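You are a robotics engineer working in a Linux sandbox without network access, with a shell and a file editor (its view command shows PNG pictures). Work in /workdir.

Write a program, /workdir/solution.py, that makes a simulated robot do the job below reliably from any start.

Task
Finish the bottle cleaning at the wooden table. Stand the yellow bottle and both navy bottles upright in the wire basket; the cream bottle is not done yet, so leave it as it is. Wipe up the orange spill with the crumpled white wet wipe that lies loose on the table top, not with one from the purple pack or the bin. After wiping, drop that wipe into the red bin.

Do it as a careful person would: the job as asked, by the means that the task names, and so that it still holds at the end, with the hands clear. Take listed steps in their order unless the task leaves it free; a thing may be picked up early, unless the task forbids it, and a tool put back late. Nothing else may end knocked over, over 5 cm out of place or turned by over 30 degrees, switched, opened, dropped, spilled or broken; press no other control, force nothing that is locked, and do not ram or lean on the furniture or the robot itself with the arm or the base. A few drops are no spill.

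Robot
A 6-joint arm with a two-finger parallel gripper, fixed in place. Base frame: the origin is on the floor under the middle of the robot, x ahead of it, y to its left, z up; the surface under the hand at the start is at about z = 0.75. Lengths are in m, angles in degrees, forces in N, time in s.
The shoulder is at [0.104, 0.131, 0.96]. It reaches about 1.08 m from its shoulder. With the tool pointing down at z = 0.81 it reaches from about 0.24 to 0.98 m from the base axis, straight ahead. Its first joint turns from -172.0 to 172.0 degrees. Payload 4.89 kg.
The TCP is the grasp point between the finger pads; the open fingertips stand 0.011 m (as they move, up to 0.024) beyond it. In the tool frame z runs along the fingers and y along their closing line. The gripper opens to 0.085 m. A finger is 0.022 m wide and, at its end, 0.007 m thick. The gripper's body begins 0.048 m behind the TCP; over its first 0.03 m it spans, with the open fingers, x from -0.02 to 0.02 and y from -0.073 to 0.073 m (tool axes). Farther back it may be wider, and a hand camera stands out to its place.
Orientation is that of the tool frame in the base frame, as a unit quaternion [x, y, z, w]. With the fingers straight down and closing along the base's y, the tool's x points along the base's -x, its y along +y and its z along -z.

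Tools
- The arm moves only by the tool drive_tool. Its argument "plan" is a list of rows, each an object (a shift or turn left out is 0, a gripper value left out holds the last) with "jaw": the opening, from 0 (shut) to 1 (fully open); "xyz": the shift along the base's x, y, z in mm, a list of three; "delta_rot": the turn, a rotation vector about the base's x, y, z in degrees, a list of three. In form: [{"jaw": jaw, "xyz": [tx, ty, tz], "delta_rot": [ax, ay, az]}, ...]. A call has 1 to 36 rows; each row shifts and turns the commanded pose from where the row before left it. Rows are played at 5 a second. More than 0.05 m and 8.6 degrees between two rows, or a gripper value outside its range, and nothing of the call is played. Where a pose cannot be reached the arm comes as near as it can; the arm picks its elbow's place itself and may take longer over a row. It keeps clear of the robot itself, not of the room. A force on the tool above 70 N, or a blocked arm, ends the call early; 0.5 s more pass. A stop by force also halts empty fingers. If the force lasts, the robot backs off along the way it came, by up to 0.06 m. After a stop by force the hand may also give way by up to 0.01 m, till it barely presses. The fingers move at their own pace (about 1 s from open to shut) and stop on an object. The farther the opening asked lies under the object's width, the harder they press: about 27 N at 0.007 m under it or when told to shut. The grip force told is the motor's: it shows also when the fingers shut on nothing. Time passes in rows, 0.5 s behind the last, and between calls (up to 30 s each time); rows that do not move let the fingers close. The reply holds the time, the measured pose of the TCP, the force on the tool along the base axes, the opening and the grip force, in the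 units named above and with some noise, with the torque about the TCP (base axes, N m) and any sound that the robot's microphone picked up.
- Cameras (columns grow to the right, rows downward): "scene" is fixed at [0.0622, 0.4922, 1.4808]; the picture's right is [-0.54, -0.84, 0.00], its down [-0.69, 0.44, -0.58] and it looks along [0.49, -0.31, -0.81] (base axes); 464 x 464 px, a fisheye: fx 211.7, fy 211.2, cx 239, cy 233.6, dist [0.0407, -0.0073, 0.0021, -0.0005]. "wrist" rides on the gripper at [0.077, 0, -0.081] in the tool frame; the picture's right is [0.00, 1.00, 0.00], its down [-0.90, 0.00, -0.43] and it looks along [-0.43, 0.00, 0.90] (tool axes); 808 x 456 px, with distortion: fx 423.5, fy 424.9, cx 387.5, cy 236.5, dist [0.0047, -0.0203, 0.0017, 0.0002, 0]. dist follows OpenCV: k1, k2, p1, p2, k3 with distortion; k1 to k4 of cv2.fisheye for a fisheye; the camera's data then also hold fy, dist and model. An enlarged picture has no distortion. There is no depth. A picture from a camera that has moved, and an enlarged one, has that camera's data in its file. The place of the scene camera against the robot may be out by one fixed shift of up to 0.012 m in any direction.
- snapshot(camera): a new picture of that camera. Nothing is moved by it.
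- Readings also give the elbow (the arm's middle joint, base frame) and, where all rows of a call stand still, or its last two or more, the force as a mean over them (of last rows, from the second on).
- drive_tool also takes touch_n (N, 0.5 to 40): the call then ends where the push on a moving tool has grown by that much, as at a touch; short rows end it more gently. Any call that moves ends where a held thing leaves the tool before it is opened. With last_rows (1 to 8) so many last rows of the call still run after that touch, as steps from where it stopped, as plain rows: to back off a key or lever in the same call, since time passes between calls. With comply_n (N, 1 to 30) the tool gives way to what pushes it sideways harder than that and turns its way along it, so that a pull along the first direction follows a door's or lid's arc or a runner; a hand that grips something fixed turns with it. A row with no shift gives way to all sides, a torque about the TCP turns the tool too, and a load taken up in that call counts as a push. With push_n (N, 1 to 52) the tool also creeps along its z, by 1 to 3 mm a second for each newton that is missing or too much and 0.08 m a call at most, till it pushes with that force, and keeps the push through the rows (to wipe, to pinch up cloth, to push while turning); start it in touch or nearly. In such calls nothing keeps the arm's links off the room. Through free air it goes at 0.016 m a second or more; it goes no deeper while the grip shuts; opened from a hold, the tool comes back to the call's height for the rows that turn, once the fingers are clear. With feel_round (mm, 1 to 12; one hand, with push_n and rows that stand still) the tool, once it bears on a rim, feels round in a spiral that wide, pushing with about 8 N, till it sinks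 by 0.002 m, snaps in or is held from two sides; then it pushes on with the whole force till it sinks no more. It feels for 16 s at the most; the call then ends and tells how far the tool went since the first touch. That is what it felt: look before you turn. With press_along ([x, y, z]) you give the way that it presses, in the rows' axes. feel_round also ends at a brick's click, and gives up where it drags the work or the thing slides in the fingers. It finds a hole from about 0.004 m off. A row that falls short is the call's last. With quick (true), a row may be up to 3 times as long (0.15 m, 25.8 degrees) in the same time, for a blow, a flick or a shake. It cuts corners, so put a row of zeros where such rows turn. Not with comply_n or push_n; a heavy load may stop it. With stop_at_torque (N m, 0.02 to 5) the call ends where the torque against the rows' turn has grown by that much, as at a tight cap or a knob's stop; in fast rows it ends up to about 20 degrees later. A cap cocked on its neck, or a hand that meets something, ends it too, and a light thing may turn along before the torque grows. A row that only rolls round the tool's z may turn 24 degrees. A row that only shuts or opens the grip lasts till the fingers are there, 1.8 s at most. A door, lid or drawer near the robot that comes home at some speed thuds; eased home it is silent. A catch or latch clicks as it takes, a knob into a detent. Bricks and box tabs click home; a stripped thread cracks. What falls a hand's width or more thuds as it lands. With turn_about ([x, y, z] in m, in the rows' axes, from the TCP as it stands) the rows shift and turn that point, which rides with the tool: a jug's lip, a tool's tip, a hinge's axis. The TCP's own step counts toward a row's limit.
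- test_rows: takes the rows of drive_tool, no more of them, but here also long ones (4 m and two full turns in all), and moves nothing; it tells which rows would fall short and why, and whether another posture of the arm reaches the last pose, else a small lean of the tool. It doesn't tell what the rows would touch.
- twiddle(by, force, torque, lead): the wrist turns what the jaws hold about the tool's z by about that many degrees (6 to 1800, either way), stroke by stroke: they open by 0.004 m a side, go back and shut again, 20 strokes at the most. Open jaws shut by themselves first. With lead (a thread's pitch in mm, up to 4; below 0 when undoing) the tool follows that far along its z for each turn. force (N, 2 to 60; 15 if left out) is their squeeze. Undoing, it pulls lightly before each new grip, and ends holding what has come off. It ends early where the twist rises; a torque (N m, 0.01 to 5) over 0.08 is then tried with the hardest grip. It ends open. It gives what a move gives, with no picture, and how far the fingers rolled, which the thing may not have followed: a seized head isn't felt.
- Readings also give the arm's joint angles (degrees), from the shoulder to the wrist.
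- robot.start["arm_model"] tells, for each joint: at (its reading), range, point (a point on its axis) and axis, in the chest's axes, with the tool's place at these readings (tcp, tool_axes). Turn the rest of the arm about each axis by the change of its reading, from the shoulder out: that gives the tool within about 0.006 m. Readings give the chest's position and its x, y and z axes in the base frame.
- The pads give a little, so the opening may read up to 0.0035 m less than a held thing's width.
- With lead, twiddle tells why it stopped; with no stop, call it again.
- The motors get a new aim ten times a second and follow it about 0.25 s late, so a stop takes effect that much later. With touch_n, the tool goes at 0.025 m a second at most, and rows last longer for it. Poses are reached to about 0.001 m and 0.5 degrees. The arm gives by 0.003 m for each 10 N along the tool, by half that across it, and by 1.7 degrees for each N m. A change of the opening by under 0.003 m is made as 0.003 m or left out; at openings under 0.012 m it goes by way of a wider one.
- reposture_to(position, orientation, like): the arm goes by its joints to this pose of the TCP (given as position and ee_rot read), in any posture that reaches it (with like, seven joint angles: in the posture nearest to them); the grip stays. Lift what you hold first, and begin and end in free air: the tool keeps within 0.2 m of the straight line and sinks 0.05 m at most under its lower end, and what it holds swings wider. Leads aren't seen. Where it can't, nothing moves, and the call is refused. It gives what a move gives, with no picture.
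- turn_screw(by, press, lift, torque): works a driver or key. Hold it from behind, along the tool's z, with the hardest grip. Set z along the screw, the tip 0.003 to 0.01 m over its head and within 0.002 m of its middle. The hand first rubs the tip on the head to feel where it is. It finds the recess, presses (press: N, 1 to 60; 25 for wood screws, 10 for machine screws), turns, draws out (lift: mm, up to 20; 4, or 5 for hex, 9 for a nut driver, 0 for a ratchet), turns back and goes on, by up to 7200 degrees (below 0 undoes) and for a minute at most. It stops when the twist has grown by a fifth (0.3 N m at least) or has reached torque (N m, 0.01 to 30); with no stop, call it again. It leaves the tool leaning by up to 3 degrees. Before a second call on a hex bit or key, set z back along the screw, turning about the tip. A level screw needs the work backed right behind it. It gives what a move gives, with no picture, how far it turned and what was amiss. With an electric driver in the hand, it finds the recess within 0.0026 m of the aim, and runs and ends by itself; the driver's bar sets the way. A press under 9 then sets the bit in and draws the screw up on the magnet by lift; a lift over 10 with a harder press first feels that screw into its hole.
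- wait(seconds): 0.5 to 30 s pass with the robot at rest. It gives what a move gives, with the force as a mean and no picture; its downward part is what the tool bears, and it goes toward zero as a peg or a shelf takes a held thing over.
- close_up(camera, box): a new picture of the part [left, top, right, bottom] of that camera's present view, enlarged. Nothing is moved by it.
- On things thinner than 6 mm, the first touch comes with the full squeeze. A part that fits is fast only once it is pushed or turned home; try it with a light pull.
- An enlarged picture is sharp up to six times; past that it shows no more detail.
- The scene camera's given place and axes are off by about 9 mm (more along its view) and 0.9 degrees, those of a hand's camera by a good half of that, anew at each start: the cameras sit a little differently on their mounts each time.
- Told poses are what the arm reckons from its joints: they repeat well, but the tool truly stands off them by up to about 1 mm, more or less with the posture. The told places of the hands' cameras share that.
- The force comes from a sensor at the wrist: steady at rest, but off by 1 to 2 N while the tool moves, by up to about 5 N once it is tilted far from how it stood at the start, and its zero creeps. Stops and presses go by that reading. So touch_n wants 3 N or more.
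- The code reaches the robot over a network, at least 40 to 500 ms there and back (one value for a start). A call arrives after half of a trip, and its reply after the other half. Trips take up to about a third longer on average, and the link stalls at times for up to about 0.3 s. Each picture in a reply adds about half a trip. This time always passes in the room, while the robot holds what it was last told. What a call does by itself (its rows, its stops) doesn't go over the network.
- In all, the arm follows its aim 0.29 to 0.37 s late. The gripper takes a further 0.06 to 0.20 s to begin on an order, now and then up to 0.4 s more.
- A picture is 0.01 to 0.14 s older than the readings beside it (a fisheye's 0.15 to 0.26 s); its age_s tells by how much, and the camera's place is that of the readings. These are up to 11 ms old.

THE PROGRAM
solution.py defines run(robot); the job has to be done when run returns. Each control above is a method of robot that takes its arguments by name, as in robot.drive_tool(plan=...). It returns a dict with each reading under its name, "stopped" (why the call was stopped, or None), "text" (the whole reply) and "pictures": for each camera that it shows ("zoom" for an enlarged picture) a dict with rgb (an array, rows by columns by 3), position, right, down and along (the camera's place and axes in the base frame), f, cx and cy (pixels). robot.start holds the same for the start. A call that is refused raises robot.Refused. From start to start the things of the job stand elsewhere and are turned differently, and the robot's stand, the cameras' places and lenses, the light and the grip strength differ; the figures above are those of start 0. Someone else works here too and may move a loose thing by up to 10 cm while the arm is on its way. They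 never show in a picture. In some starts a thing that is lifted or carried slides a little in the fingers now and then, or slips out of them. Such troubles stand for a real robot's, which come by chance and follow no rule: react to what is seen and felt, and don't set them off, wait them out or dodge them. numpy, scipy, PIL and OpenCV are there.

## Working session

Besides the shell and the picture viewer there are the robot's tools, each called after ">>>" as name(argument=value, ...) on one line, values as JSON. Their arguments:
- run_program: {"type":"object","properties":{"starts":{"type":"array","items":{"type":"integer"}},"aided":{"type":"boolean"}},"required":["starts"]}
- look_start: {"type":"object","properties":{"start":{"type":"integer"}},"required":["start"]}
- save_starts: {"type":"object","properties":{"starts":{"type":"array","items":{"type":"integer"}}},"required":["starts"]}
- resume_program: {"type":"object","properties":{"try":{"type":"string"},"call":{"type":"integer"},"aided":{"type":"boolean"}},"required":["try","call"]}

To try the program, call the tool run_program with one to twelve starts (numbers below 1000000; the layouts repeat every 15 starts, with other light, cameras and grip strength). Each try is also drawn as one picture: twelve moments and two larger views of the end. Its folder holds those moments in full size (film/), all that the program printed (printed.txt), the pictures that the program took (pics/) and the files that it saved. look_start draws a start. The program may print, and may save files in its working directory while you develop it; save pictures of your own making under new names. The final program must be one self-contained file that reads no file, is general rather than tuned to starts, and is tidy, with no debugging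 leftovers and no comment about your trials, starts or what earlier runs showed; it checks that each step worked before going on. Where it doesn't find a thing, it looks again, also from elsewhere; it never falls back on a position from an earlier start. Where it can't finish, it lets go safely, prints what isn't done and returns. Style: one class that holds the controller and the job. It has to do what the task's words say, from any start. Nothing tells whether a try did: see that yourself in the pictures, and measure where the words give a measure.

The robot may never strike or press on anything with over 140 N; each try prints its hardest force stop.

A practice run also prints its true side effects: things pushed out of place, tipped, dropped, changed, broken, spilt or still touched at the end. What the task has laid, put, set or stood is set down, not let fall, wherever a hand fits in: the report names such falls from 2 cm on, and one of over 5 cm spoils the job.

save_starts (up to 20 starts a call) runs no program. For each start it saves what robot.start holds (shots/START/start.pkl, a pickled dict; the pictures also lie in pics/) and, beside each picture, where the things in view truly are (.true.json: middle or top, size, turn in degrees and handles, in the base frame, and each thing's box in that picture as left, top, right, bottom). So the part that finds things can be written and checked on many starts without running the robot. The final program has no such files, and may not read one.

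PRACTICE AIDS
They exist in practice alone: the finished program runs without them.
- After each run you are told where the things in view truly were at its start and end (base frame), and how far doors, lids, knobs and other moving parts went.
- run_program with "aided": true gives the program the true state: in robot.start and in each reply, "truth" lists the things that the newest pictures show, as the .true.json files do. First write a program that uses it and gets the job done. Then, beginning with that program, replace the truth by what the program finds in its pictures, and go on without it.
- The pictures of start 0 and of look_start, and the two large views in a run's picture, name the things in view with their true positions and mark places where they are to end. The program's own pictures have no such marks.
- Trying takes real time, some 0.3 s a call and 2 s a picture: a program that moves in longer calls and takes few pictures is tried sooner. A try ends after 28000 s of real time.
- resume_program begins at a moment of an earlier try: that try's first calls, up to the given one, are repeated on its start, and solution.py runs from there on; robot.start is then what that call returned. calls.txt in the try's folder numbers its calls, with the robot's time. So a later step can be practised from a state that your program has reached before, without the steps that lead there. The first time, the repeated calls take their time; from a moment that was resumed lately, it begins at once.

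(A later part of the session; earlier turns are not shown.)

View /workdir/dev/w0.png

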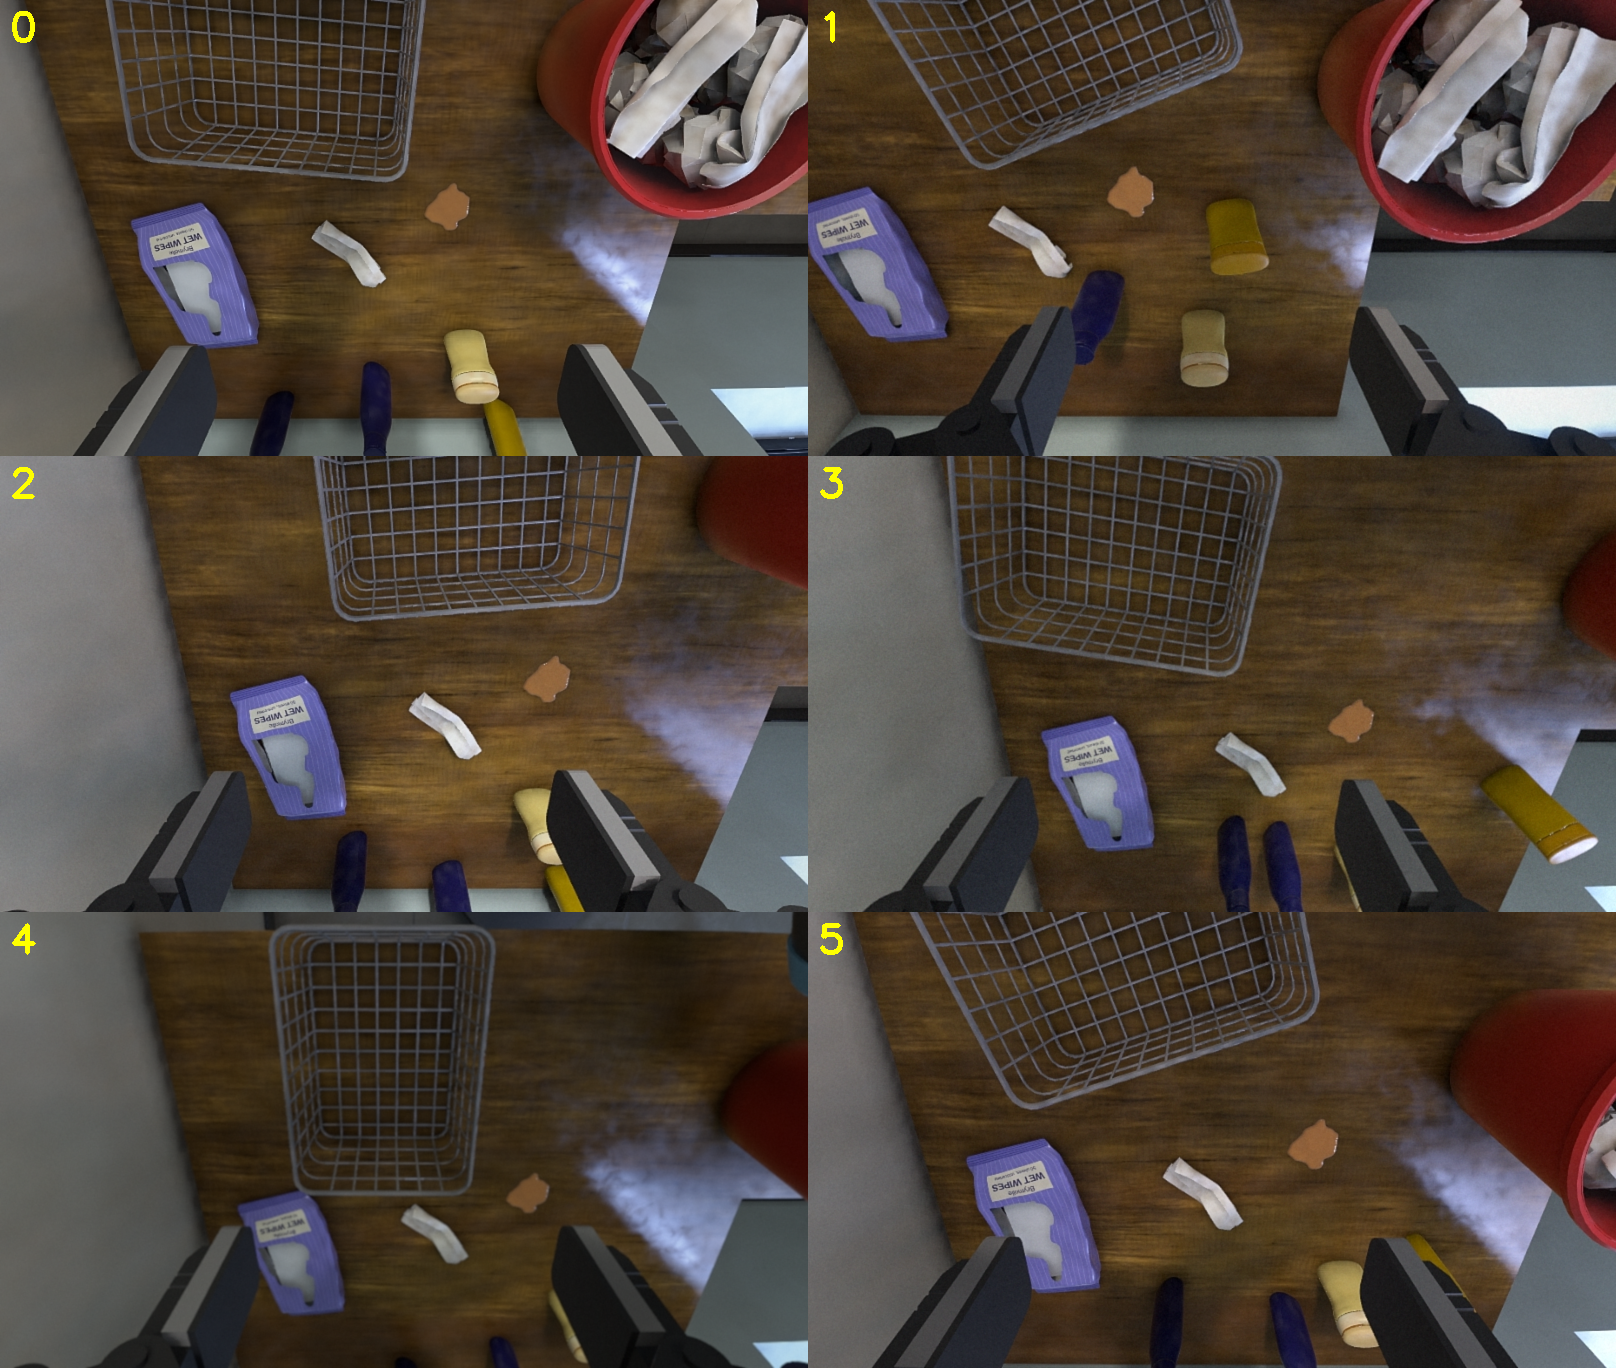

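View /workdir/dev/w1.png

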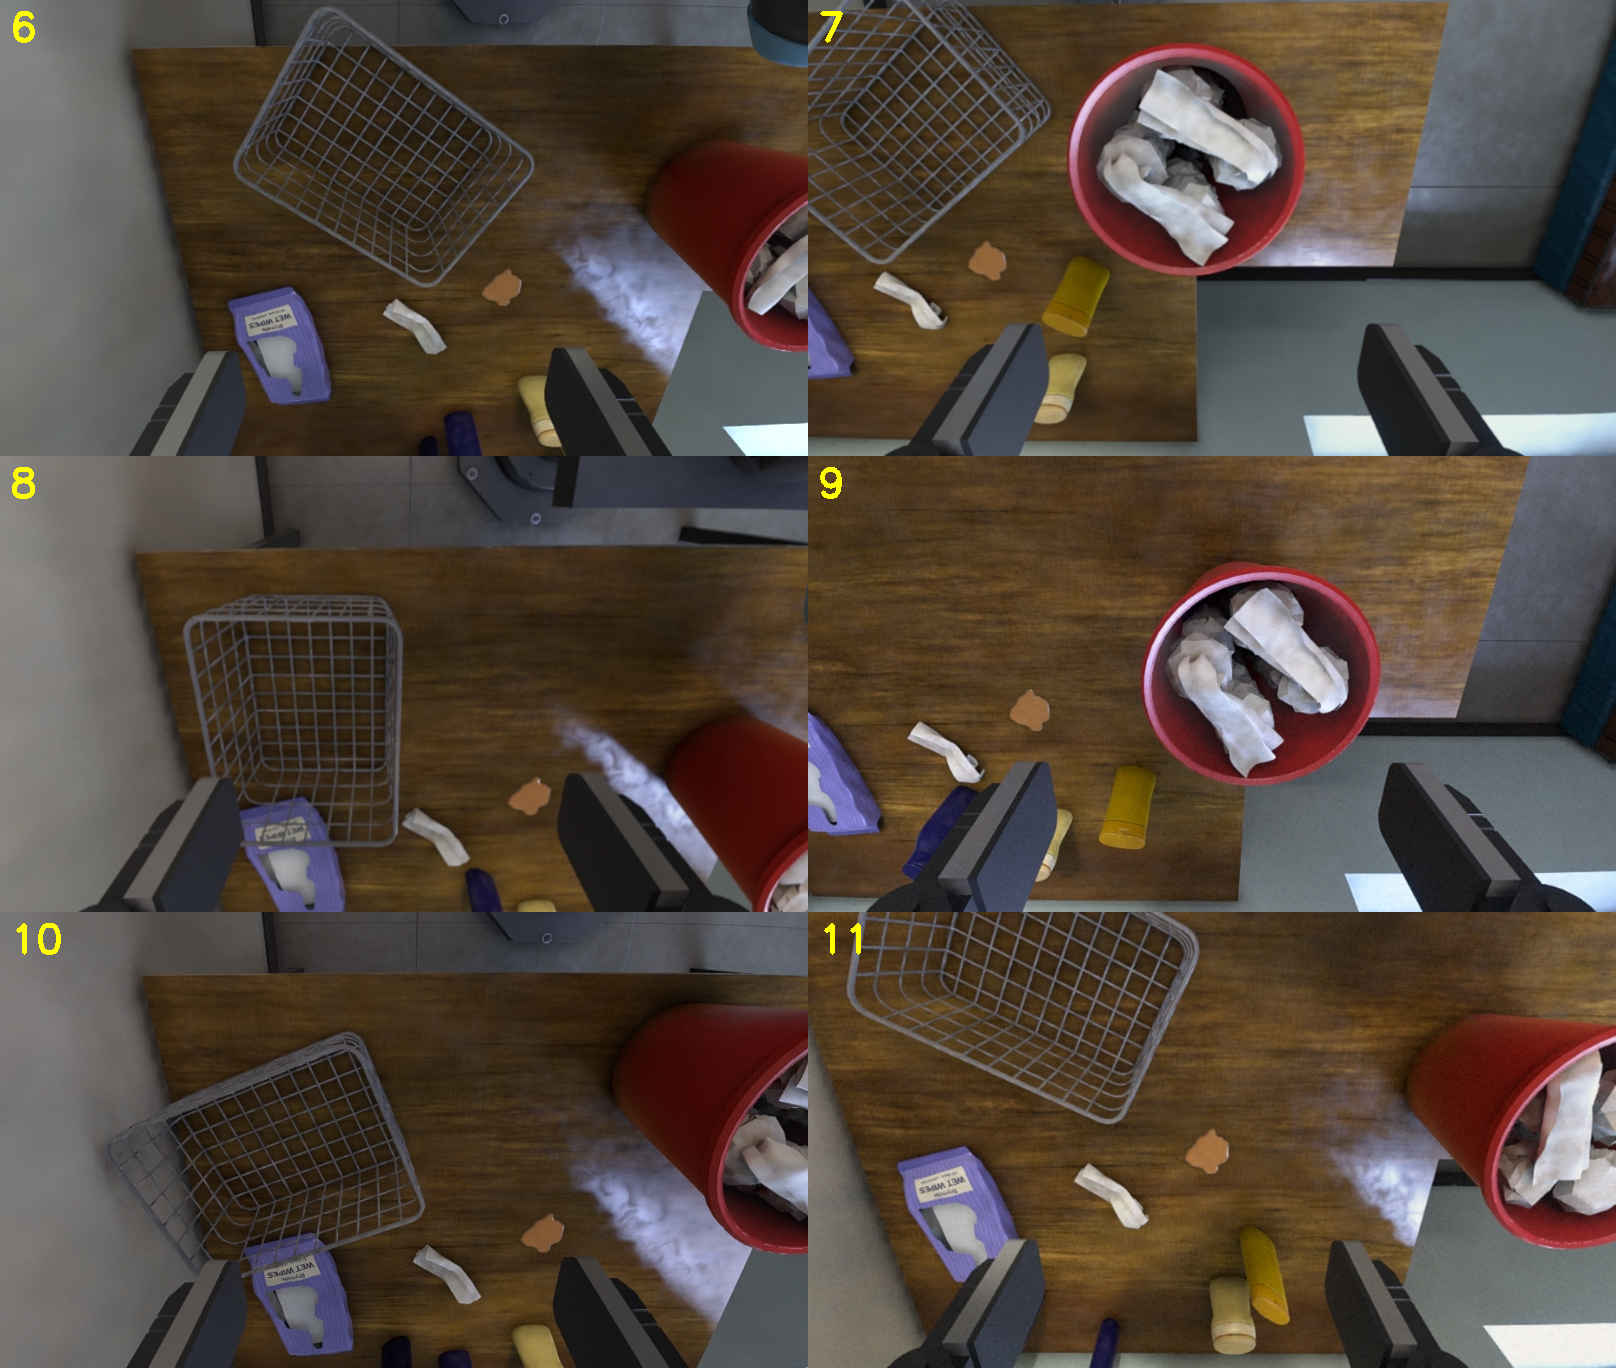

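View /workdir/dev/w2.png

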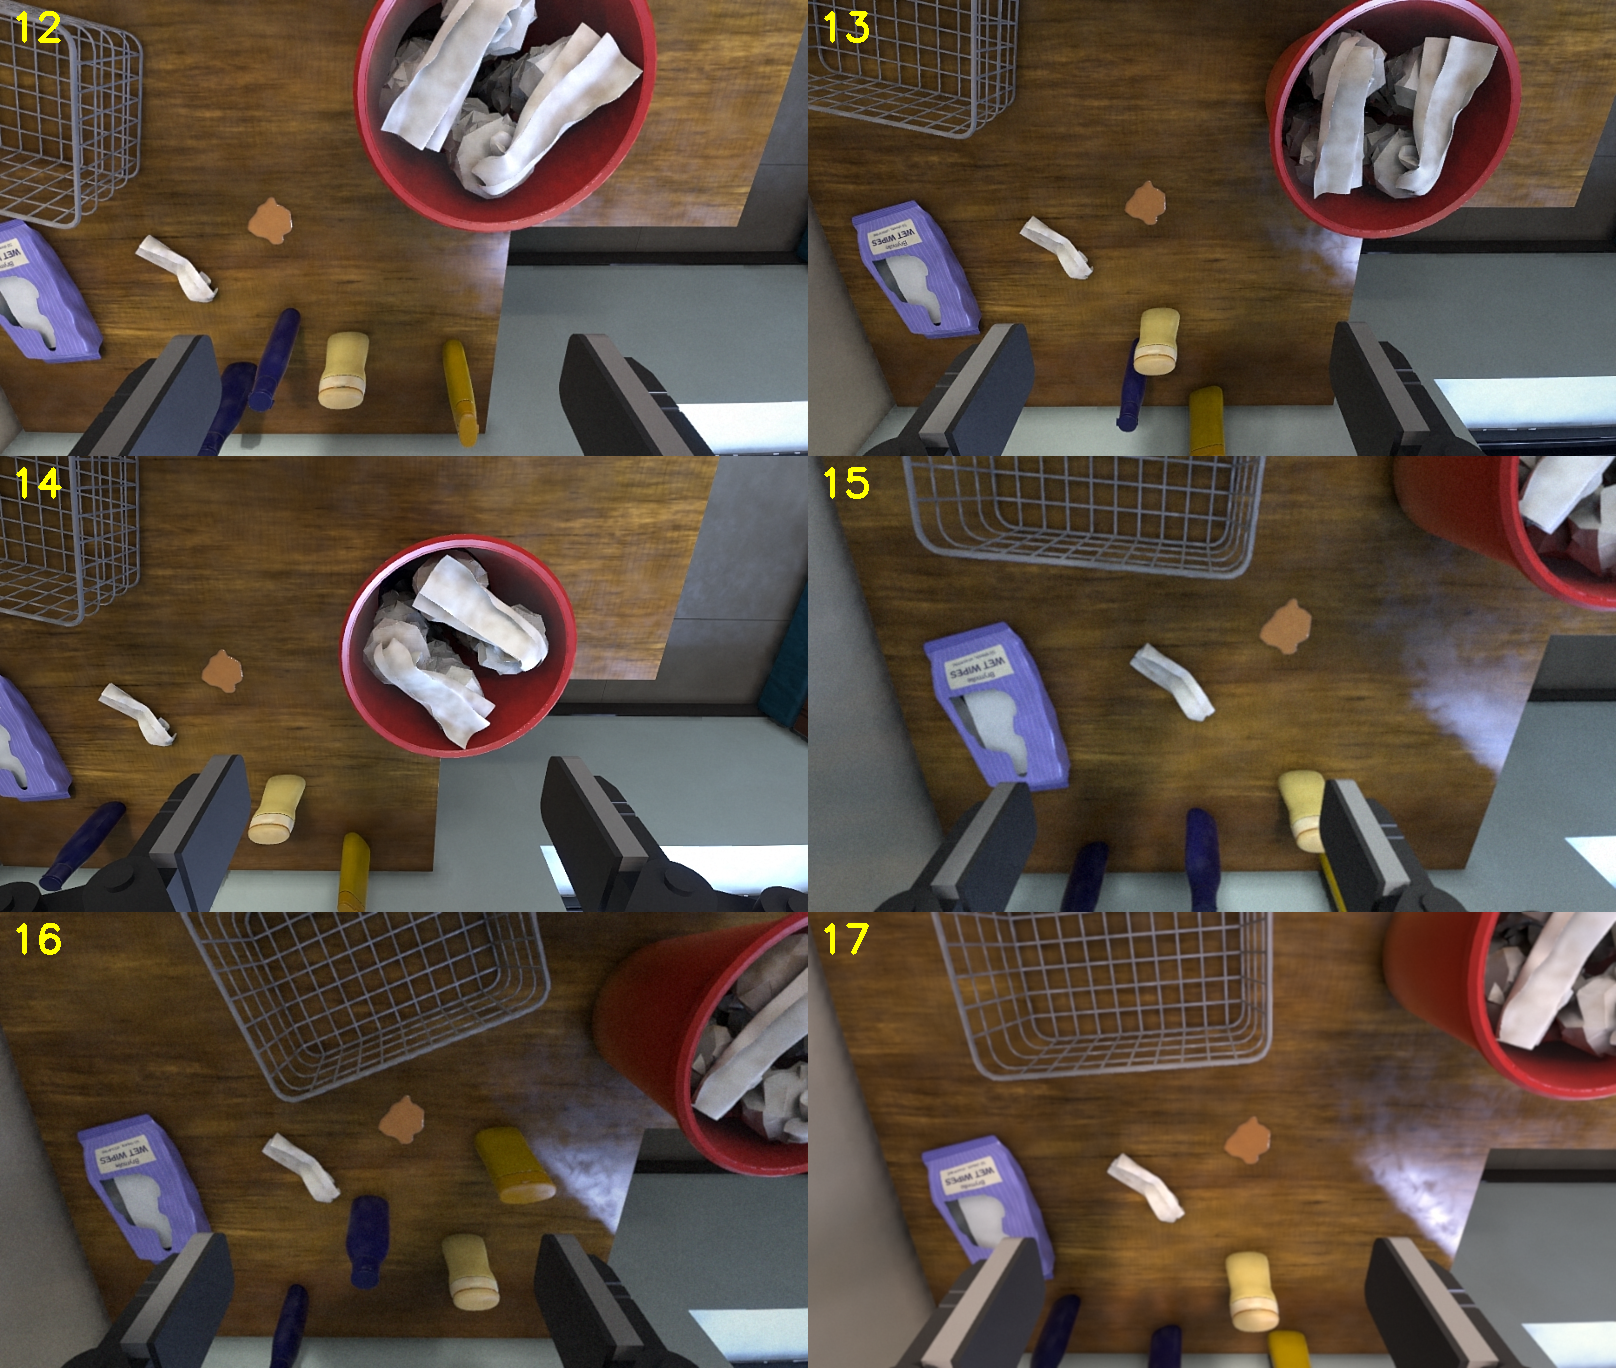

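View /workdir/dev/s0.png

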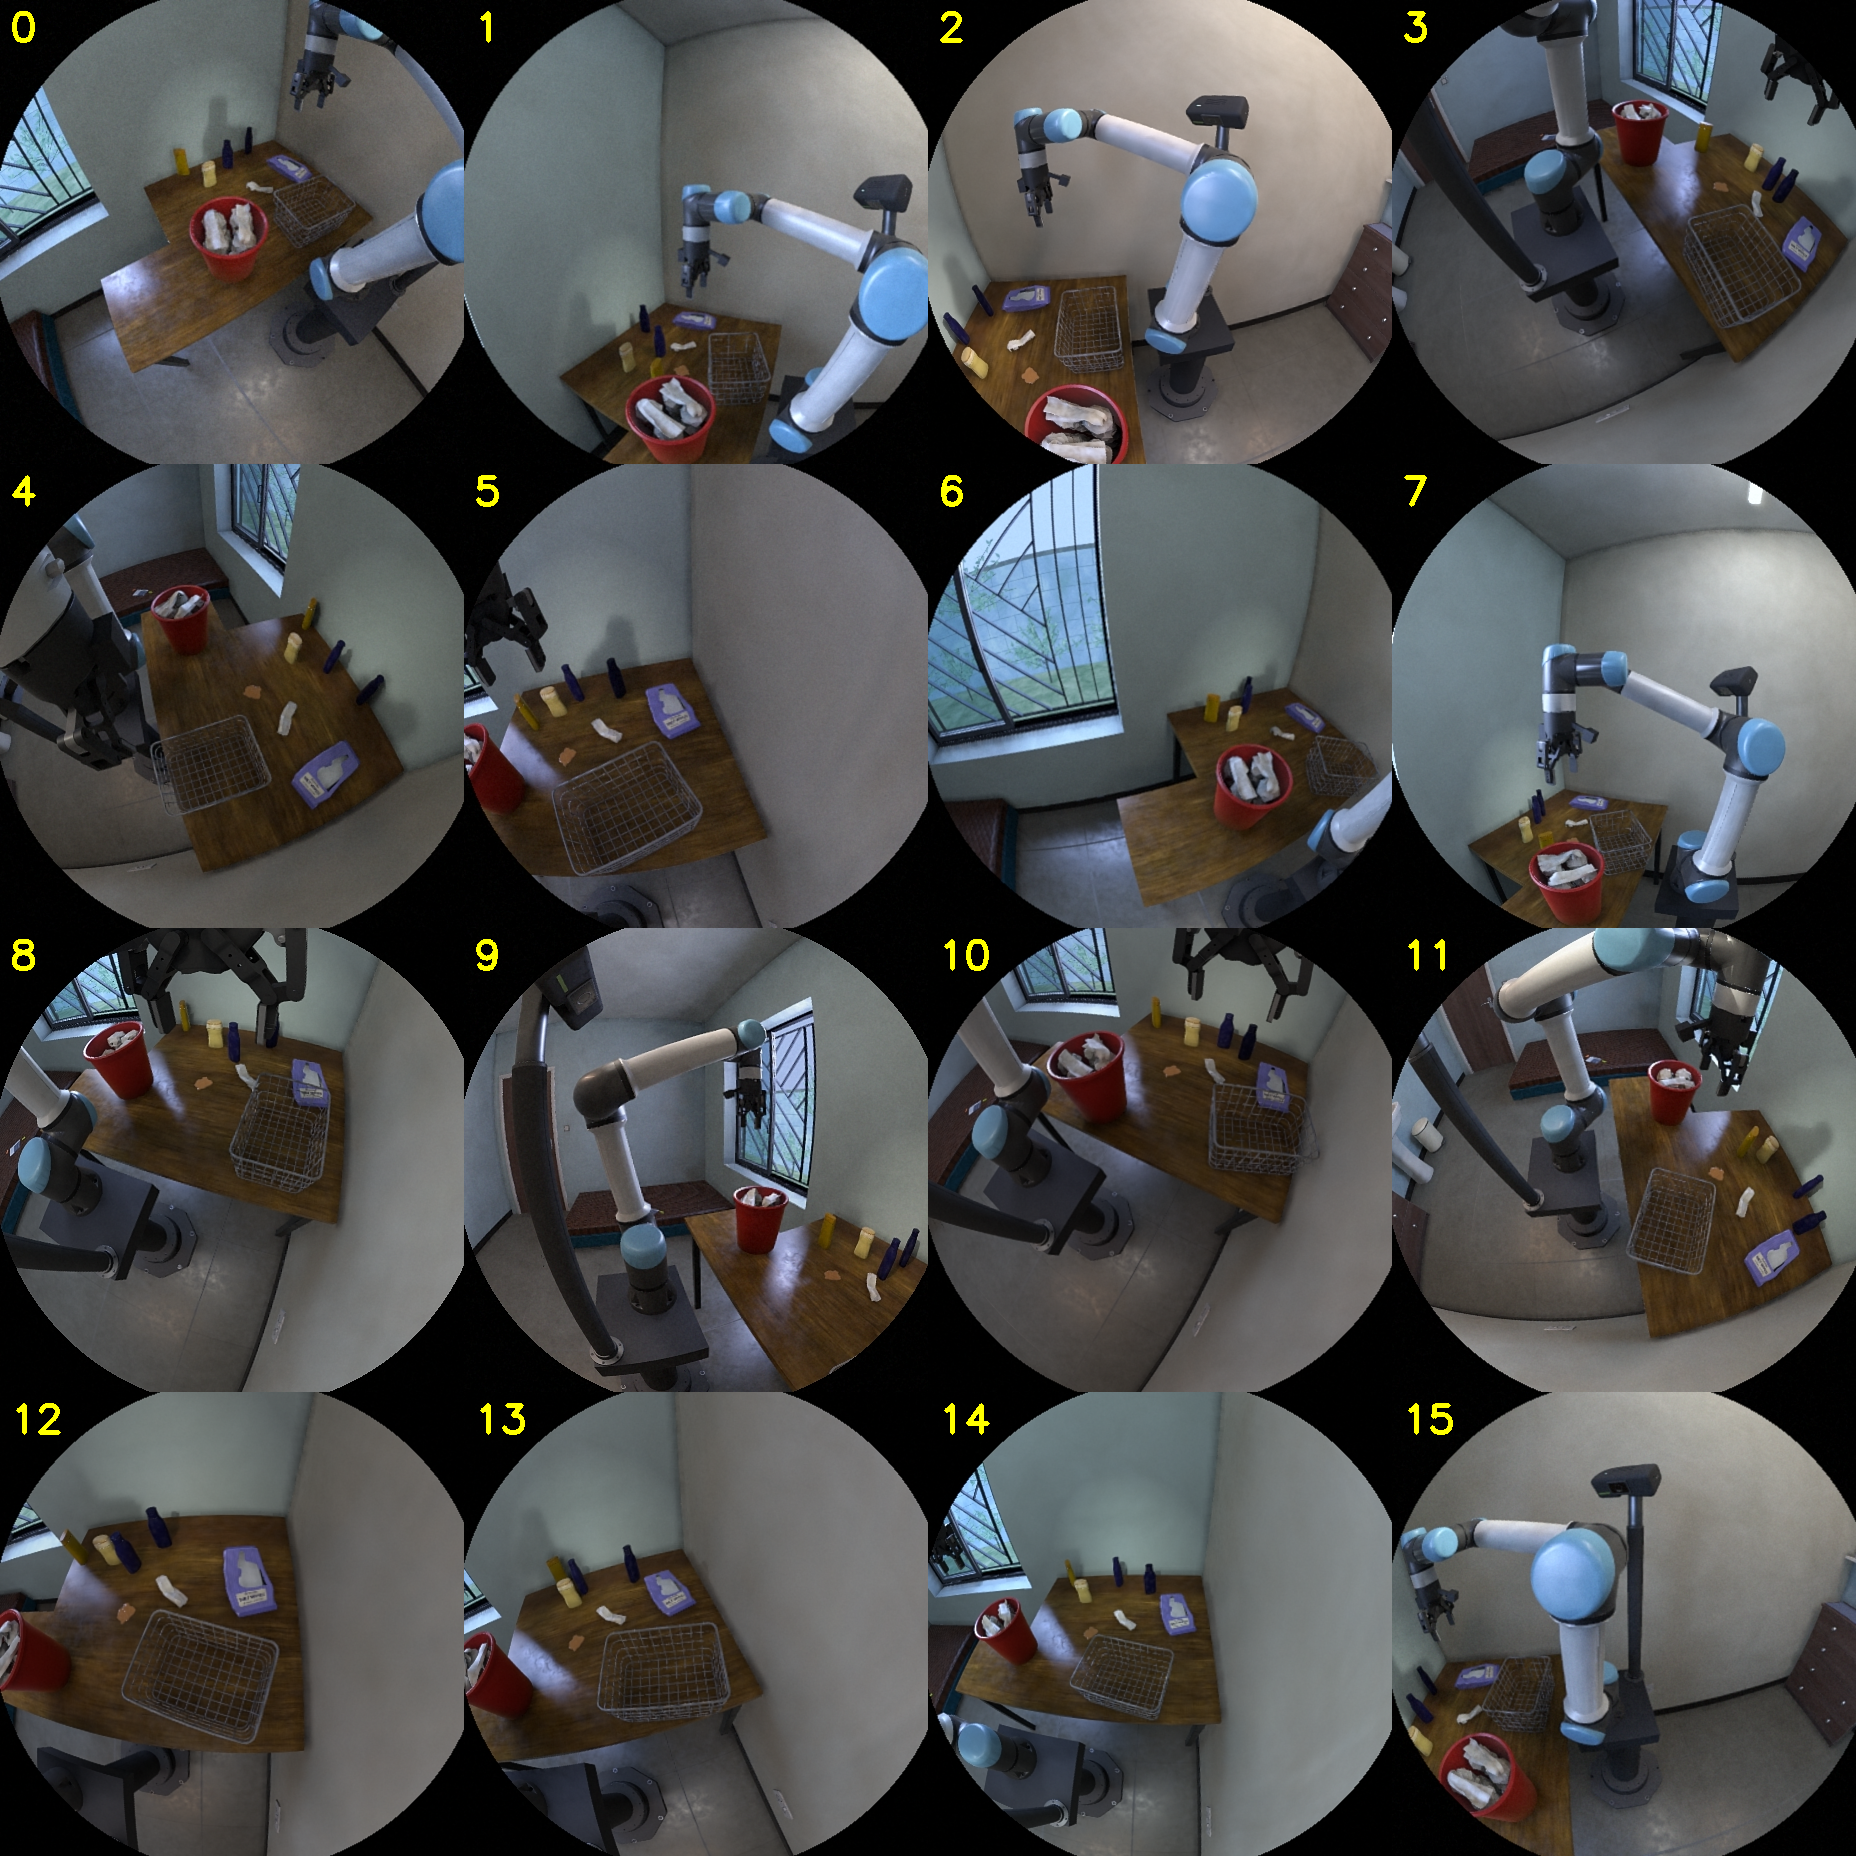

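```bash
cd /workdir; cat > dev/kin0.py <<'E'
import pickle,numpy as np
from scipy.spatial.transform import Rotation as Ro
np.set_printoptions(precision=4,suppress=True)
for i in (0,4,12):
    s=pickle.load(open(f'shots/{i}/start.pkl','rb')); m=s['arm_model']
    print(s.keys())
    P=np.array(m['point']);A=np.array(m['axis']);q=np.array(m['at']);tcp=np.array(m['tcp']);T=np.array(m['tool_axes']).T
    for j in range(7):
        if j==2: continue
        R=Ro.from_rotvec(A[j]/np.linalg.norm(A[j])*np.radians(-q[j])).as_matrix()
        p=P[j].copy()
        P[j+1:]=(P[j+1:]-p)@R.T+p;A[j+1:]=A[j+1:]@R.T;tcp=R@(tcp-p)+p;T=R@T
    print(P,A,tcp,T,m['range'],sep='\n')
E
python3 dev/kin0.py
cat > solution.py <<'E'
import numpy as np, pickle, os, time, sys
from scipy.spatial.transform import Rotation as Ro
R0=np.diag([-1.,1,-1])
def rot(psi,th): return Ro.from_euler('ZY',[psi,-th],degrees=True).as_matrix()@R0
class B:
    def __init__(s,r):
        s.r=r; s.last=r.start; s.pose=np.r_[r.start['position'],0,0]; s.log=[]
    def go(s,*pose,jaw=None):
        pose=np.array(pose,float); d=pose-s.pose
        n=int(max(np.linalg.norm(d[:3])/.045,np.hypot(d[3],d[4])/8))+1
        rows=[];p=np.array(s.last['position']);R=Ro.from_quat(s.last['ee_rot']).as_matrix()
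        for k in range(1,n+1):
            q=s.pose+d*k/n;Q=rot(*q[3:])
            row={'xyz':((q[:3]-p)*1000).tolist(),'delta_rot':np.degrees(Ro.from_matrix(Q@R.T).as_rotvec()).tolist()}
            if jaw is not None: row['jaw']=jaw
            rows.append(row);p=q[:3];R=Q
        for k in range(0,n,36):
            s.last=s.r.drive_tool(plan=rows[k:k+36])
        s.pose=pose
        print('GO',pose,'\n',s.last['text'],list(s.last.keys()),list(s.last.get('pictures',{})))
    def snap(s,cam='wrist'):
        o=s.r.snapshot(camera=cam); s.log.append(o); print('SNAP',o['text'],list(o.keys()))
def run(robot):
    print(os.getcwd(),sys.path,dir(robot))
    b=B(robot)
    b.go(.5,-.1,1.3,0,-10);b.snap()
    b.go(.7,.1,1.2,0,15);b.snap()
    b.go(.8,0.05,1.0,0,35);b.snap()
    o=robot.close_up(camera='scene',box=[180,80,330,230]);b.log.append(o);print(o['text'])
    b.go(.8,0.05,1.05,0,0)
    b.go(.8,0.05,1.05,90,0);b.snap()
    b.go(.85,0.05,1.05,160,-30);b.snap()
    b.go(.92,0.0,1.0,160,-35);b.snap()
    o=robot.close_up(camera='scene',box=[180,80,330,230]);b.log.append(o)
    b.go(.6,0,1.15,90,0);b.snap()
    b.go(.4,-.1,1.15,0,-20);b.snap()
    b.go(.7,0,.95,0,0);b.snap()
    o=robot.test_rows(plan=[{'xyz':[500,0,0]}]);print(o)
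    o=robot.wait(seconds=.5);print(o['text'])
    pickle.dump(b.log,open('log.pkl','wb'))
E
```

```text
dict_keys(['stopped', 'text', 't', 'position', 'ee_rot', 'force', 'moment', 'opening', 'finger_force', 'joint angles', 'elbow', 'chest position', 'chest axes', 'pictures', 'arm_model'])
[[0.06   0.     0.    ]
 [0.06   0.138  0.    ]
 [0.06   0.138  0.    ]
 [0.06   0.007  0.425 ]
 [0.06   0.0071 0.817 ]
 [0.06   0.1341 0.817 ]
 [0.1599 0.2341 0.817 ]]
[[ 0.      0.      1.    ]
 [-0.      1.      0.    ]
 [ 0.      0.      0.    ]
 [-0.      1.     -0.    ]
 [ 0.     -1.      0.    ]
 [-1.     -0.     -0.0001]
 [-0.      1.      0.0001]]
[0.1599 0.3761 0.8169]
[[-1.     -0.0001 -0.    ]
 [-0.     -0.0001  1.    ]
 [-0.0001  1.      0.0001]]
[[-170.0, 170.0], [-95.0, 112.0], [0.0, 0.0], [2.0, 164.0], [-66.0, 273.0], [-170.0, 170.0], [-175.0, 175.0]]
dict_keys(['stopped', 'text', 't', 'position', 'ee_rot', 'force', 'moment', 'opening', 'finger_force', 'joint angles', 'elbow', 'chest position', 'chest axes', 'pictures', 'arm_model'])
[[0.06   0.     0.    ]
 [0.06   0.138  0.    ]
 [0.06   0.138  0.    ]
 [0.06   0.007  0.425 ]
 [0.06   0.007  0.817 ]
 [0.06   0.1339 0.817 ]
 [0.16   0.234  0.8171]]
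[[ 0.      0.      1.    ]
 [-0.      1.      0.    ]
 [ 0.      0.      0.    ]
 [-0.      1.     -0.    ]
 [ 0.     -1.      0.    ]
 [-1.     -0.     -0.0001]
 [-0.      1.      0.0001]]
[0.1599 0.376  0.817 ]
[[-1.      0.     -0.    ]
 [-0.     -0.0001  1.    ]
 [ 0.      1.      0.0001]]
[[-170.0, 170.0], [-95.0, 112.0], [0.0, 0.0], [2.0, 164.0], [-66.0, 273.0], [-170.0, 170.0], [-175.0, 175.0]]
dict_keys(['stopped', 'text', 't', 'position', 'ee_rot', 'force', 'moment', 'opening', 'finger_force', 'joint angles', 'elbow', 'chest position', 'chest axes', 'pictures', 'arm_model'])
[[0.06   0.     0.    ]
 [0.06   0.138  0.    ]
 [0.06   0.138  0.    ]
 [0.06   0.007  0.425 ]
 [0.06   0.007  0.817 ]
 [0.0601 0.134  0.817 ]
 [0.16   0.234  0.817 ]]
[[ 0.      0.      1.    ]
 [-0.      1.      0.    ]
 [ 0.      0.      0.    ]
 [-0.      1.      0.    ]
 [ 0.     -1.     -0.    ]
 [-1.     -0.      0.    ]
 [ 0.      1.     -0.0001]]
[0.16  0.376 0.817]
[[-1.      0.0001  0.    ]
 [ 0.      0.0001  1.    ]
 [ 0.0001  1.     -0.0001]]
[[-170.0, 170.0], [-95.0, 112.0], [0.0, 0.0], [2.0, 164.0], [-66.0, 273.0], [-170.0, 170.0], [-175.0, 175.0]]
```

>>> run_program(starts=[0], aided=true)

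```text
start 0: the program ran to its end; ended at 26 s after 23 calls; force stops 0; side effects: none; picture: runs/002_start0/film.png
truly, at the start (base frame, m): yellow bottle middle [1.016, 0.233, 0.827], turned 52.0 degrees; basket top [0.388, -0.102, 0.755], turned -95.0 degrees; navy bottle middle [0.925, -0.002, 0.834], turned -139.0 degrees; navy bottle middle [0.992, -0.188, 0.834], turned -61.0 degrees; wet wipe middle [0.679, -0.036, 0.759], its own corners [[0.69, -0.017, 0.756], [0.725, 0.005, 0.753], [0.63, -0.083, 0.772], [0.638, -0.095, 0.75]], 27% lying open; red bin middle [0.399, 0.3, 0.871], turned 169.0 degrees; stained wipe middle [0.389, 0.26, 0.981], its own corners [[0.373, 0.269, 0.976], [0.324, 0.297, 0.98], [0.439, 0.205, 0.992], [0.454, 0.239, 0.96]], 30% lying open; dried wipe wad middle [0.419, 0.242, 0.951], turned -69.0 degrees; dried wipe wad middle [0.344, 0.28, 0.952], turned 152.0 degrees; dried wipe wad middle [0.412, 0.242, 0.908], turned -147.0 degrees; stained wipe middle [0.419, 0.34, 0.981], its own corners [[0.433, 0.33, 0.974], [0.484, 0.308, 0.977], [0.361, 0.392, 0.988], [0.347, 0.349, 0.972]], 31% lying open
truly, at the end (base frame, m): yellow bottle middle [1.016, 0.233, 0.827], turned 52.0 degrees; basket top [0.388, -0.102, 0.755], turned -95.0 degrees; navy bottle middle [0.925, -0.002, 0.834], turned -139.0 degrees; navy bottle middle [0.992, -0.188, 0.834], turned -61.0 degrees; wet wipe middle [0.679, -0.036, 0.759], its own corners [[0.69, -0.017, 0.756], [0.725, 0.005, 0.753], [0.63, -0.083, 0.772], [0.638, -0.095, 0.75]], 27% lying open; red bin middle [0.399, 0.3, 0.871], turned 169.0 degrees; cream bottle lid middle [0.845, 0.152, 0.882], turned to -0.0 degrees (shut 0.0, open 150.0); navy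 bottle lid middle [0.925, -0.002, 0.922], turned to -0.0 degrees (shut 0.0, open 150.0); cream bottle middle [0.845, 0.152, 0.813], turned -87.0 degrees; fresh wet wipe middle [0.732, -0.283, 0.775], its own corners [[0.662, -0.333, 0.766], [0.662, -0.333, 0.767], [0.817, -0.301, 0.776], [0.817, -0.301, 0.776]], 54% lying open; wet wipes pack middle [0.726, -0.279, 0.768]; wipe pile middle [0.735, -0.281, 0.762], turned -80.0 degrees; wire basket middle [0.388, -0.102, 0.825], turned -95.0 degrees; dried wipe wad middle [0.419, 0.242, 0.951], turned -69.0 degrees; dried wipe wad middle [0.412, 0.242, 0.908], turned -147.0 degrees; yellow bottle lid middle [1.016, 0.233, 0.907], turned to -0.0 degrees (shut 0.0, open 150.0)
truly, parts that move: cream bottle lid turns from 0 (shut) to 150 (open) degrees: -0 at the start, -0 to -0 on the way, -0 at the end; navy bottle lid turns from 0 (shut) to 150 (open) degrees: -0 at the start, -0 to -0 on the way, -0 at the end; navy bottle lid turns from 0 (shut) to 150 (open) degrees: -0 at the start, -0 to -0 on the way, -0 at the end; yellow bottle lid turns from 0 (shut) to 150 (open) degrees: -0 at the start, -0 to -0 on the way, -0 at the end; navy bottle lid turns from 0 (shut) to 150 (open) degrees: -0 at the start, -0 to -0 on the way, -0 at the end
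 0.005, 0.753], [0.63, -0.083, 0.772], [0.638, -0.095, 0.75]], 'lies_open': 0.27}, {'name': 'red bin', 'centre': [0.399, 0.3, 0.871], 'size': [0.232, 0.232, 0.242], 'yaw': 169.0, 'tilt': 0, 'foot_top_z': [0.75, 0.992]}, {'name': 'cream bottle lid', 'centre': [0.845, 0.152, 0.882], 'handles': [[0.826, 0.151, 0.878]], 'moves': 'turns', 'axis': [-0.05, 1.0, 0.0], 'pivot': [0.864, 0.153, 0.876], 'now': -0.0, 'shut_open': [0.0, 150.0]}, {'name': 'navy bottle lid', 'centre': [0.925, -0.002, 0.922], 'handles': [[0.915, 0.01, 0.921]], 'moves': 'turns', 'axis': [0.76, 0.65, 0.0], 'pivot': [0.935, -0.014, 0.919], 'now': -0.0, 'shut_open': [0.0, 150.0]}, {'name': 'cream bottle', 'centre': [0.845, 0.152, 0.813], 'size': [0.07, 0.041, 0.126], 'yaw': -87.0, 'tilt': 0, 'foot_top_z': [0.75, 0.876]}, {'name': 'fresh wet wipe', 'centre': [0.732, -0.283, 0.775], 'corners': [[0.817, -0.301, 0.776], [0.802, -0.227, 0.776], [0.646, -0.26, 0.767], [0.662, -0.333, 0.766]], 'top_z': 0.78, 'own_corners': [[0.662, -0.333, 0.766], [0.662, -0.333, 0.767], [0.817, -0.301, 0.776], [0.817, -0.301, 0.776]], 'lies_open': 0.54}, {'name': 'wet wipes pack', 'centre': [0.726, -0.279, 0.768], 'corners': [[0.855, -0.31, 0.767], [0.843, -0.204, 0.769], [0.586, -0.259, 0.758], [0.614, -0.371, 0.76]], 'top_z': 0.795}, {'name': 'wipe pile', 'centre': [0.735, -0.281, 0.762], 'size': [0.082, 0.164, 0.022], 'yaw': -80.0, 'tilt': 0, 'foot_top_z': [0.75, 0.773]}, {'name': 'wire basket', 'centre': [0.388, -0.102, 0.825], 'size': [0.3, 0.22, 0.15], 'yaw': -95.0, 'tilt': 0, 'foot_top_z': [0.75, 0.9]}, {'name': 'dried wipe wad', 'centre': [0.419, 0.242, 0.951], 'size': [0.075, 0.075, 0.044], 'yaw': -69.0, 'tilt': 3, 'foot_top_z': [0.927, 0.976]}, {'name': 'dried wipe wad', 'centre': [0.412, 0.242, 0.908], 'size': [0.072, 0.068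, 0.044], 'yaw': -147.0, 'tilt': 3, 'foot_top_z': [0.883, 0.932]}, {'name': 'yellow bottle lid', 'centre': [1.016, 0.233, 0.907], 'handles': [[1.027, 0.224, 0.906]], 'moves': 'turns', 'axis': [-0.61, -0.79, 0.0], 'pivot': [1.005, 0.241, 0.904], 'now': -0.0, 'shut_open': [0.0, 150.0]}], 'pictures': {}}
t: 26.0
position: [0.7, -0.0002, 0.9498]
ee_rot: [-0.001, 1.0, 0.002, -0.001]
force: [0.1, -0.8, -0.3]
mean force: [0.14, -0.82, -0.34]
moment: [0.09, 0.01, 0.0]
opening: 0.085
finger_force: 0.1
joint angles: [-12.2, 23.2, 0.0, 90.6, 113.7, 89.8, -12.3]
elbow: [0.2249, -0.0291, 1.351]
chest position: [-0.0001, 0.0001, 0.9601]
chest axes: [[1.0, 0.0, 0.0], [0.0, 1.0, 0.0], [0.0, 0.0, 1.0]]
```

```bash
cd /workdir; ls -R runs | head -80; cat runs/002_start0/calls.txt | cut -c1-200; cut -c1-400 runs/002_start0/printed.txt | head -120
```

```text
runs:
002_start0

runs/002_start0:
calls.txt
film
film.png
log.pkl
pics
printed.txt
solution.py

runs/002_start0/film:
00_0s.png
01_0s.png
02_6s.png
03_6s.png
04_11s.png
05_11s.png
06_19s.png
07_19s.png
08_25s.png
09_25s.png
10_26s.png
11_26s.png

runs/002_start0/pics:
000_scene.json
000_scene.png
000_wrist.json
000_wrist.png
002_wrist.json
002_wrist.png
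004_wrist.json
004_wrist.png
007_wrist.json
007_wrist.png
008_zoom.json
008_zoom.png
012_wrist.json
012_wrist.png
014_wrist.json
014_wrist.png
016_wrist.json
016_wrist.png
017_zoom.json
017_zoom.png
020_wrist.json
020_wrist.png
022_wrist.json
022_wrist.png
025_wrist.json
025_wrist.png
1 1.6 s drive_tool
2 1.7 s snapshot
3 3.9 s drive_tool
4 4.0 s snapshot
5 6.0 s drive_tool
6 6.0 s snapshot
7 6.1 s close_up
8 7.9 s drive_tool
9 11.1 s drive_tool
10 11.2 s snapshot
11 14.1 s drive_tool
12 14.2 s snapshot
13 15.6 s drive_tool
14 15.7 s snapshot
15 15.8 s close_up
16 18.6 s drive_tool
17 18.6 s snapshot
18 21.9 s drive_tool
19 21.9 s snapshot
20 24.7 s drive_tool
21 24.8 s snapshot
22 24.9 s test_rows
23 26.0 s wait
GO [  0.5  -0.1   1.3   0.  -10. ] 
 t: 1.6
position: [0.4996, -0.1002, 1.3003]
ee_rot: [0.0, 0.996, 0.0, -0.085]
force: [-0.1, -0.1, -0.6]
moment: [-0.02, -0.01, 0.0]
opening: 0.085
finger_force: 0.0
joint angles: [-27.6, 2.7, 0.0, 61.7, 55.6, 94.5, -27.3]
elbow: [0.081, -0.0031, 1.3848]
joints allow a turn about the tool's z of: [200.0, -140.0]
chest position: [-0.0, 0.0, 0.9601]
chest axes: [[1.0, -0.0001, 0.0], [0.0001, 1.0, 0.0], [0.0, 0.0, 1.0]] ['stopped', 'text', 't', 'position', 'ee_rot', 'force', 'moment', 'opening', 'finger_force', 'joint angles', 'elbow', "joints allow a turn about the tool's z of", 'chest position', 'chest axes', 'truth', 'pictures'] []
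SNAP taken ['stopped', 'text', 'taken', 'truth', 'pictures']
GO [ 0.7  0.1  1.2  0.  15. ] 
 t: 3.9
position: [0.7004, 0.1009, 1.2003]
ee_rot: [0.001, 0.992, 0.001, 0.127]
force: [-0.2, -0.1, 0.6]
moment: [0.02, -0.06, -0.01]
opening: 0.085
finger_force: 0.0
joint angles: [-3.3, 11.6, 0.0, 73.6, 99.7, 89.1, -3.1]
elbow: [0.1461, 0.002, 1.3762]
joints allow a turn about the tool's z of: [170.0, -170.0]
chest position: [-0.0001, 0.0001, 0.9601]
chest axes: [[1.0, 0.0001, 0.0], [-0.0001, 1.0, 0.0], [0.0, 0.0, 1.0]] ['stopped', 'text', 't', 'position', 'ee_rot', 'force', 'moment', 'opening', 'finger_force', 'joint angles', 'elbow', "joints allow a turn about the tool's z of", 'chest position', 'chest axes', 'truth', 'pictures'] []
SNAP taken ['stopped', 'text', 'taken', 'truth', 'pictures']
GO [ 0.8   0.05  1.    0.   35.  ] 
 t: 6.0
position: [0.8007, 0.0497, 0.9999]
ee_rot: [0.0, 0.954, 0.001, 0.301]
force: [0.6, 0.1, 1.3]
moment: [0.0, 0.13, -0.01]
opening: 0.085
finger_force: 0.0
joint angles: [-8.1, 24.1, 0.0, 97.8, 156.6, 85.2, -6.7]
elbow: [0.2328, -0.0178, 1.348]
joints allow a turn about the tool's z of: [180.0, -160.0]
chest position: [-0.0001, 0.0001, 0.9601]
chest axes: [[1.0, 0.0, 0.0], [0.0, 1.0, 0.0], [0.0, 0.0, 1.0]] ['stopped', 'text', 't', 'position', 'ee_rot', 'force', 'moment', 'opening', 'finger_force', 'joint angles', 'elbow', "joints allow a turn about the tool's z of", 'chest position', 'chest axes', 'truth', 'pictures'] []
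SNAP taken ['stopped', 'text', 'taken', 'truth', 'pictures']
2.40 times; it has an f, cx and cy of its own
GO [0.8  0.05 1.05 0.   0.  ] 
 t: 7.9
position: [0.7997, 0.0501, 1.0496]
ee_rot: [-0.002, 1.0, -0.002, 0.001]
force: [0.9, -0.4, -0.2]
moment: [0.06, 0.12, -0.01]
opening: 0.085
finger_force: 0.1
joint angles: [-6.5, 33.9, 0.0, 59.2, 93.3, 90.2, -6.6]
elbow: [0.2971, -0.02, 1.313]
joints allow a turn about the tool's z of: [180.0, -160.0]
chest position: [-0.0, 0.0001, 0.9601]
chest axes: [[1.0, 0.0, -0.0001], [0.0, 1.0, 0.0], [0.0001, 0.0, 1.0]] ['stopped', 'text', 't', 'position', 'ee_rot', 'force', 'moment', 'opening', 'finger_force', 'joint angles', 'elbow', "joints allow a turn about the tool's z of", 'chest position', 'chest axes', 'truth', 'pictures'] []
GO [8.00e-01 5.00e-02 1.05e+00 9.00e+01 0.00e+00] 
 t: 11.1
position: [0.7997, 0.0505, 1.0505]
ee_rot: [-0.706, 0.708, 0.0, 0.001]
force: [0.4, -0.8, -0.4]
moment: [0.12, 0.04, -0.01]
opening: 0.085
finger_force: 0.0
joint angles: [-6.5, 33.9, 0.0, 59.0, 93.1, 89.9, -96.5]
elbow: [0.2971, -0.02, 1.313]
joints allow a turn about the tool's z of: [270.0, -70.0]
chest position: [-0.0001, 0.0001, 0.9601]
chest axes: [[1.0, 0.0, 0.0], [0.0, 1.0, 0.0], [0.0, 0.0, 1.0]] ['stopped', 'text', 't', 'position', 'ee_rot', 'force', 'moment', 'opening', 'finger_force', 'joint angles', 'elbow', "joints allow a turn about the tool's z of", 'chest position', 'chest axes', 'truth', 'pictures'] []
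SNAP taken ['stopped', 'text', 'taken', 'truth', 'pictures']
GO [ 8.50e-01  5.00e-02  1.05e+00  1.60e+02 -3.00e+01] 
 t: 14.1
position: [0.8498, 0.0493, 1.0502]
ee_rot: [0.952, -0.165, 0.254, 0.047]
force: [0.2, -0.2, 0.8]
moment: [0.07, 0.03, 0.0]
opening: 0.085
finger_force: 0.1
joint angles: [-3.6, 29.4, 0.0, 78.3, 136.6, 98.4, -166.0]
elbow: [0.2691, -0.0059, 1.3299]
joints allow a turn about the tool's z of: [340.0, -10.0]
chest position: [-0.0001, 0.0001, 0.9601]
chest axes: [[1.0, 0.0, 0.0], [0.0, 1.0, 0.0], [0.0, 0.0, 1.0]] ['stopped', 'text', 't', 'position', 'ee_rot', 'force', 'moment', 'opening', 'finger_force', 'joint angles', 'elbow', "joints allow a turn about the tool's z of", 'chest position', 'chest axes', 'truth', 'pictures'] []
SNAP taken ['stopped', 'text', 'taken', 'truth', 'pictures']
GO [  0.92   0.     1.   160.   -35.  ] 
 t: 15.6
position: [0.9207, 0.0004, 0.9992]
ee_rot: [0.939, -0.17, 0.295, 0.051]
force: [0.6, -0.1, 1.1]
moment: [0.05, 0.08, -0.01]
opening: 0.085
finger_force: 0.0
joint angles: [-6.8, 39.9, 0.0, 71.7, 145.7, 97.5, -168.6]
elbow: [0.332, -0.0248, 1.286]
joints allow a turn about the tool's z of: [340.0, 0.0]
chest position: [-0.0001, 0.0001, 0.9601]
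chest axes: [[1.0, -0.0001, 0.0], [0.0001, 1.0, 0.0], [0.0, 0.0, 1.0]] ['stopped', 'text', 't', 'position', 'ee_rot', 'force', 'moment', 'opening', 'finger_force', 'joint angles', 'elbow', "joints allow a turn about the tool's z of", 'chest position', 'chest axes', 'truth', 'pictures'] []
SNAP taken ['stopped', 'text', 'taken', 'truth', 'pictures']
GO [ 0.6   0.    1.15 90.    0.  ] 
 t: 18.6
position: [0.5998, -0.0005, 1.1498]
ee_rot: [0.71, -0.705, 0.005, 0.001]
force: [0.2, -0.9, -0.4]
moment: [0.13, 0.03, 0.0]
opening: 0.085
finger_force: 0.1
joint angles: [-14.2, 4.0, 0.0, 84.9, 89.3, 90.4, -104.7]
elbow: [0.0912, -0.0012, 1.3841]
joints allow a turn about the tool's z of: [280.0, -70.0]
chest position: [-0.0001, 0.0001, 0.9601]
chest axes: [[1.0, 0.0, 0.0], [0.0, 1.0, 0.0], [0.0, 0.0, 1.0]] ['stopped', 'text', 't', 'position', 'ee_rot', 'force', 'moment', 'opening', 'finger_force', 'joint angles', 'elbow', "joints allow a turn about the tool's z of", 'chest position', 'chest axes', 'truth', 'pictures'] []
SNAP taken ['stopped', 'text', 'taken', 'truth', 'pictures']
GO [  0.4   -0.1    1.15   0.   -20.  ] 
 t: 21.9
position: [0.3989, -0.0992, 1.1506]
ee_rot: [0.003, 0.985, 0.001, -0.171]
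force: [0.6, -0.7, 0.1]
moment: [0.1, 0.09, -0.03]
opening: 0.085
```

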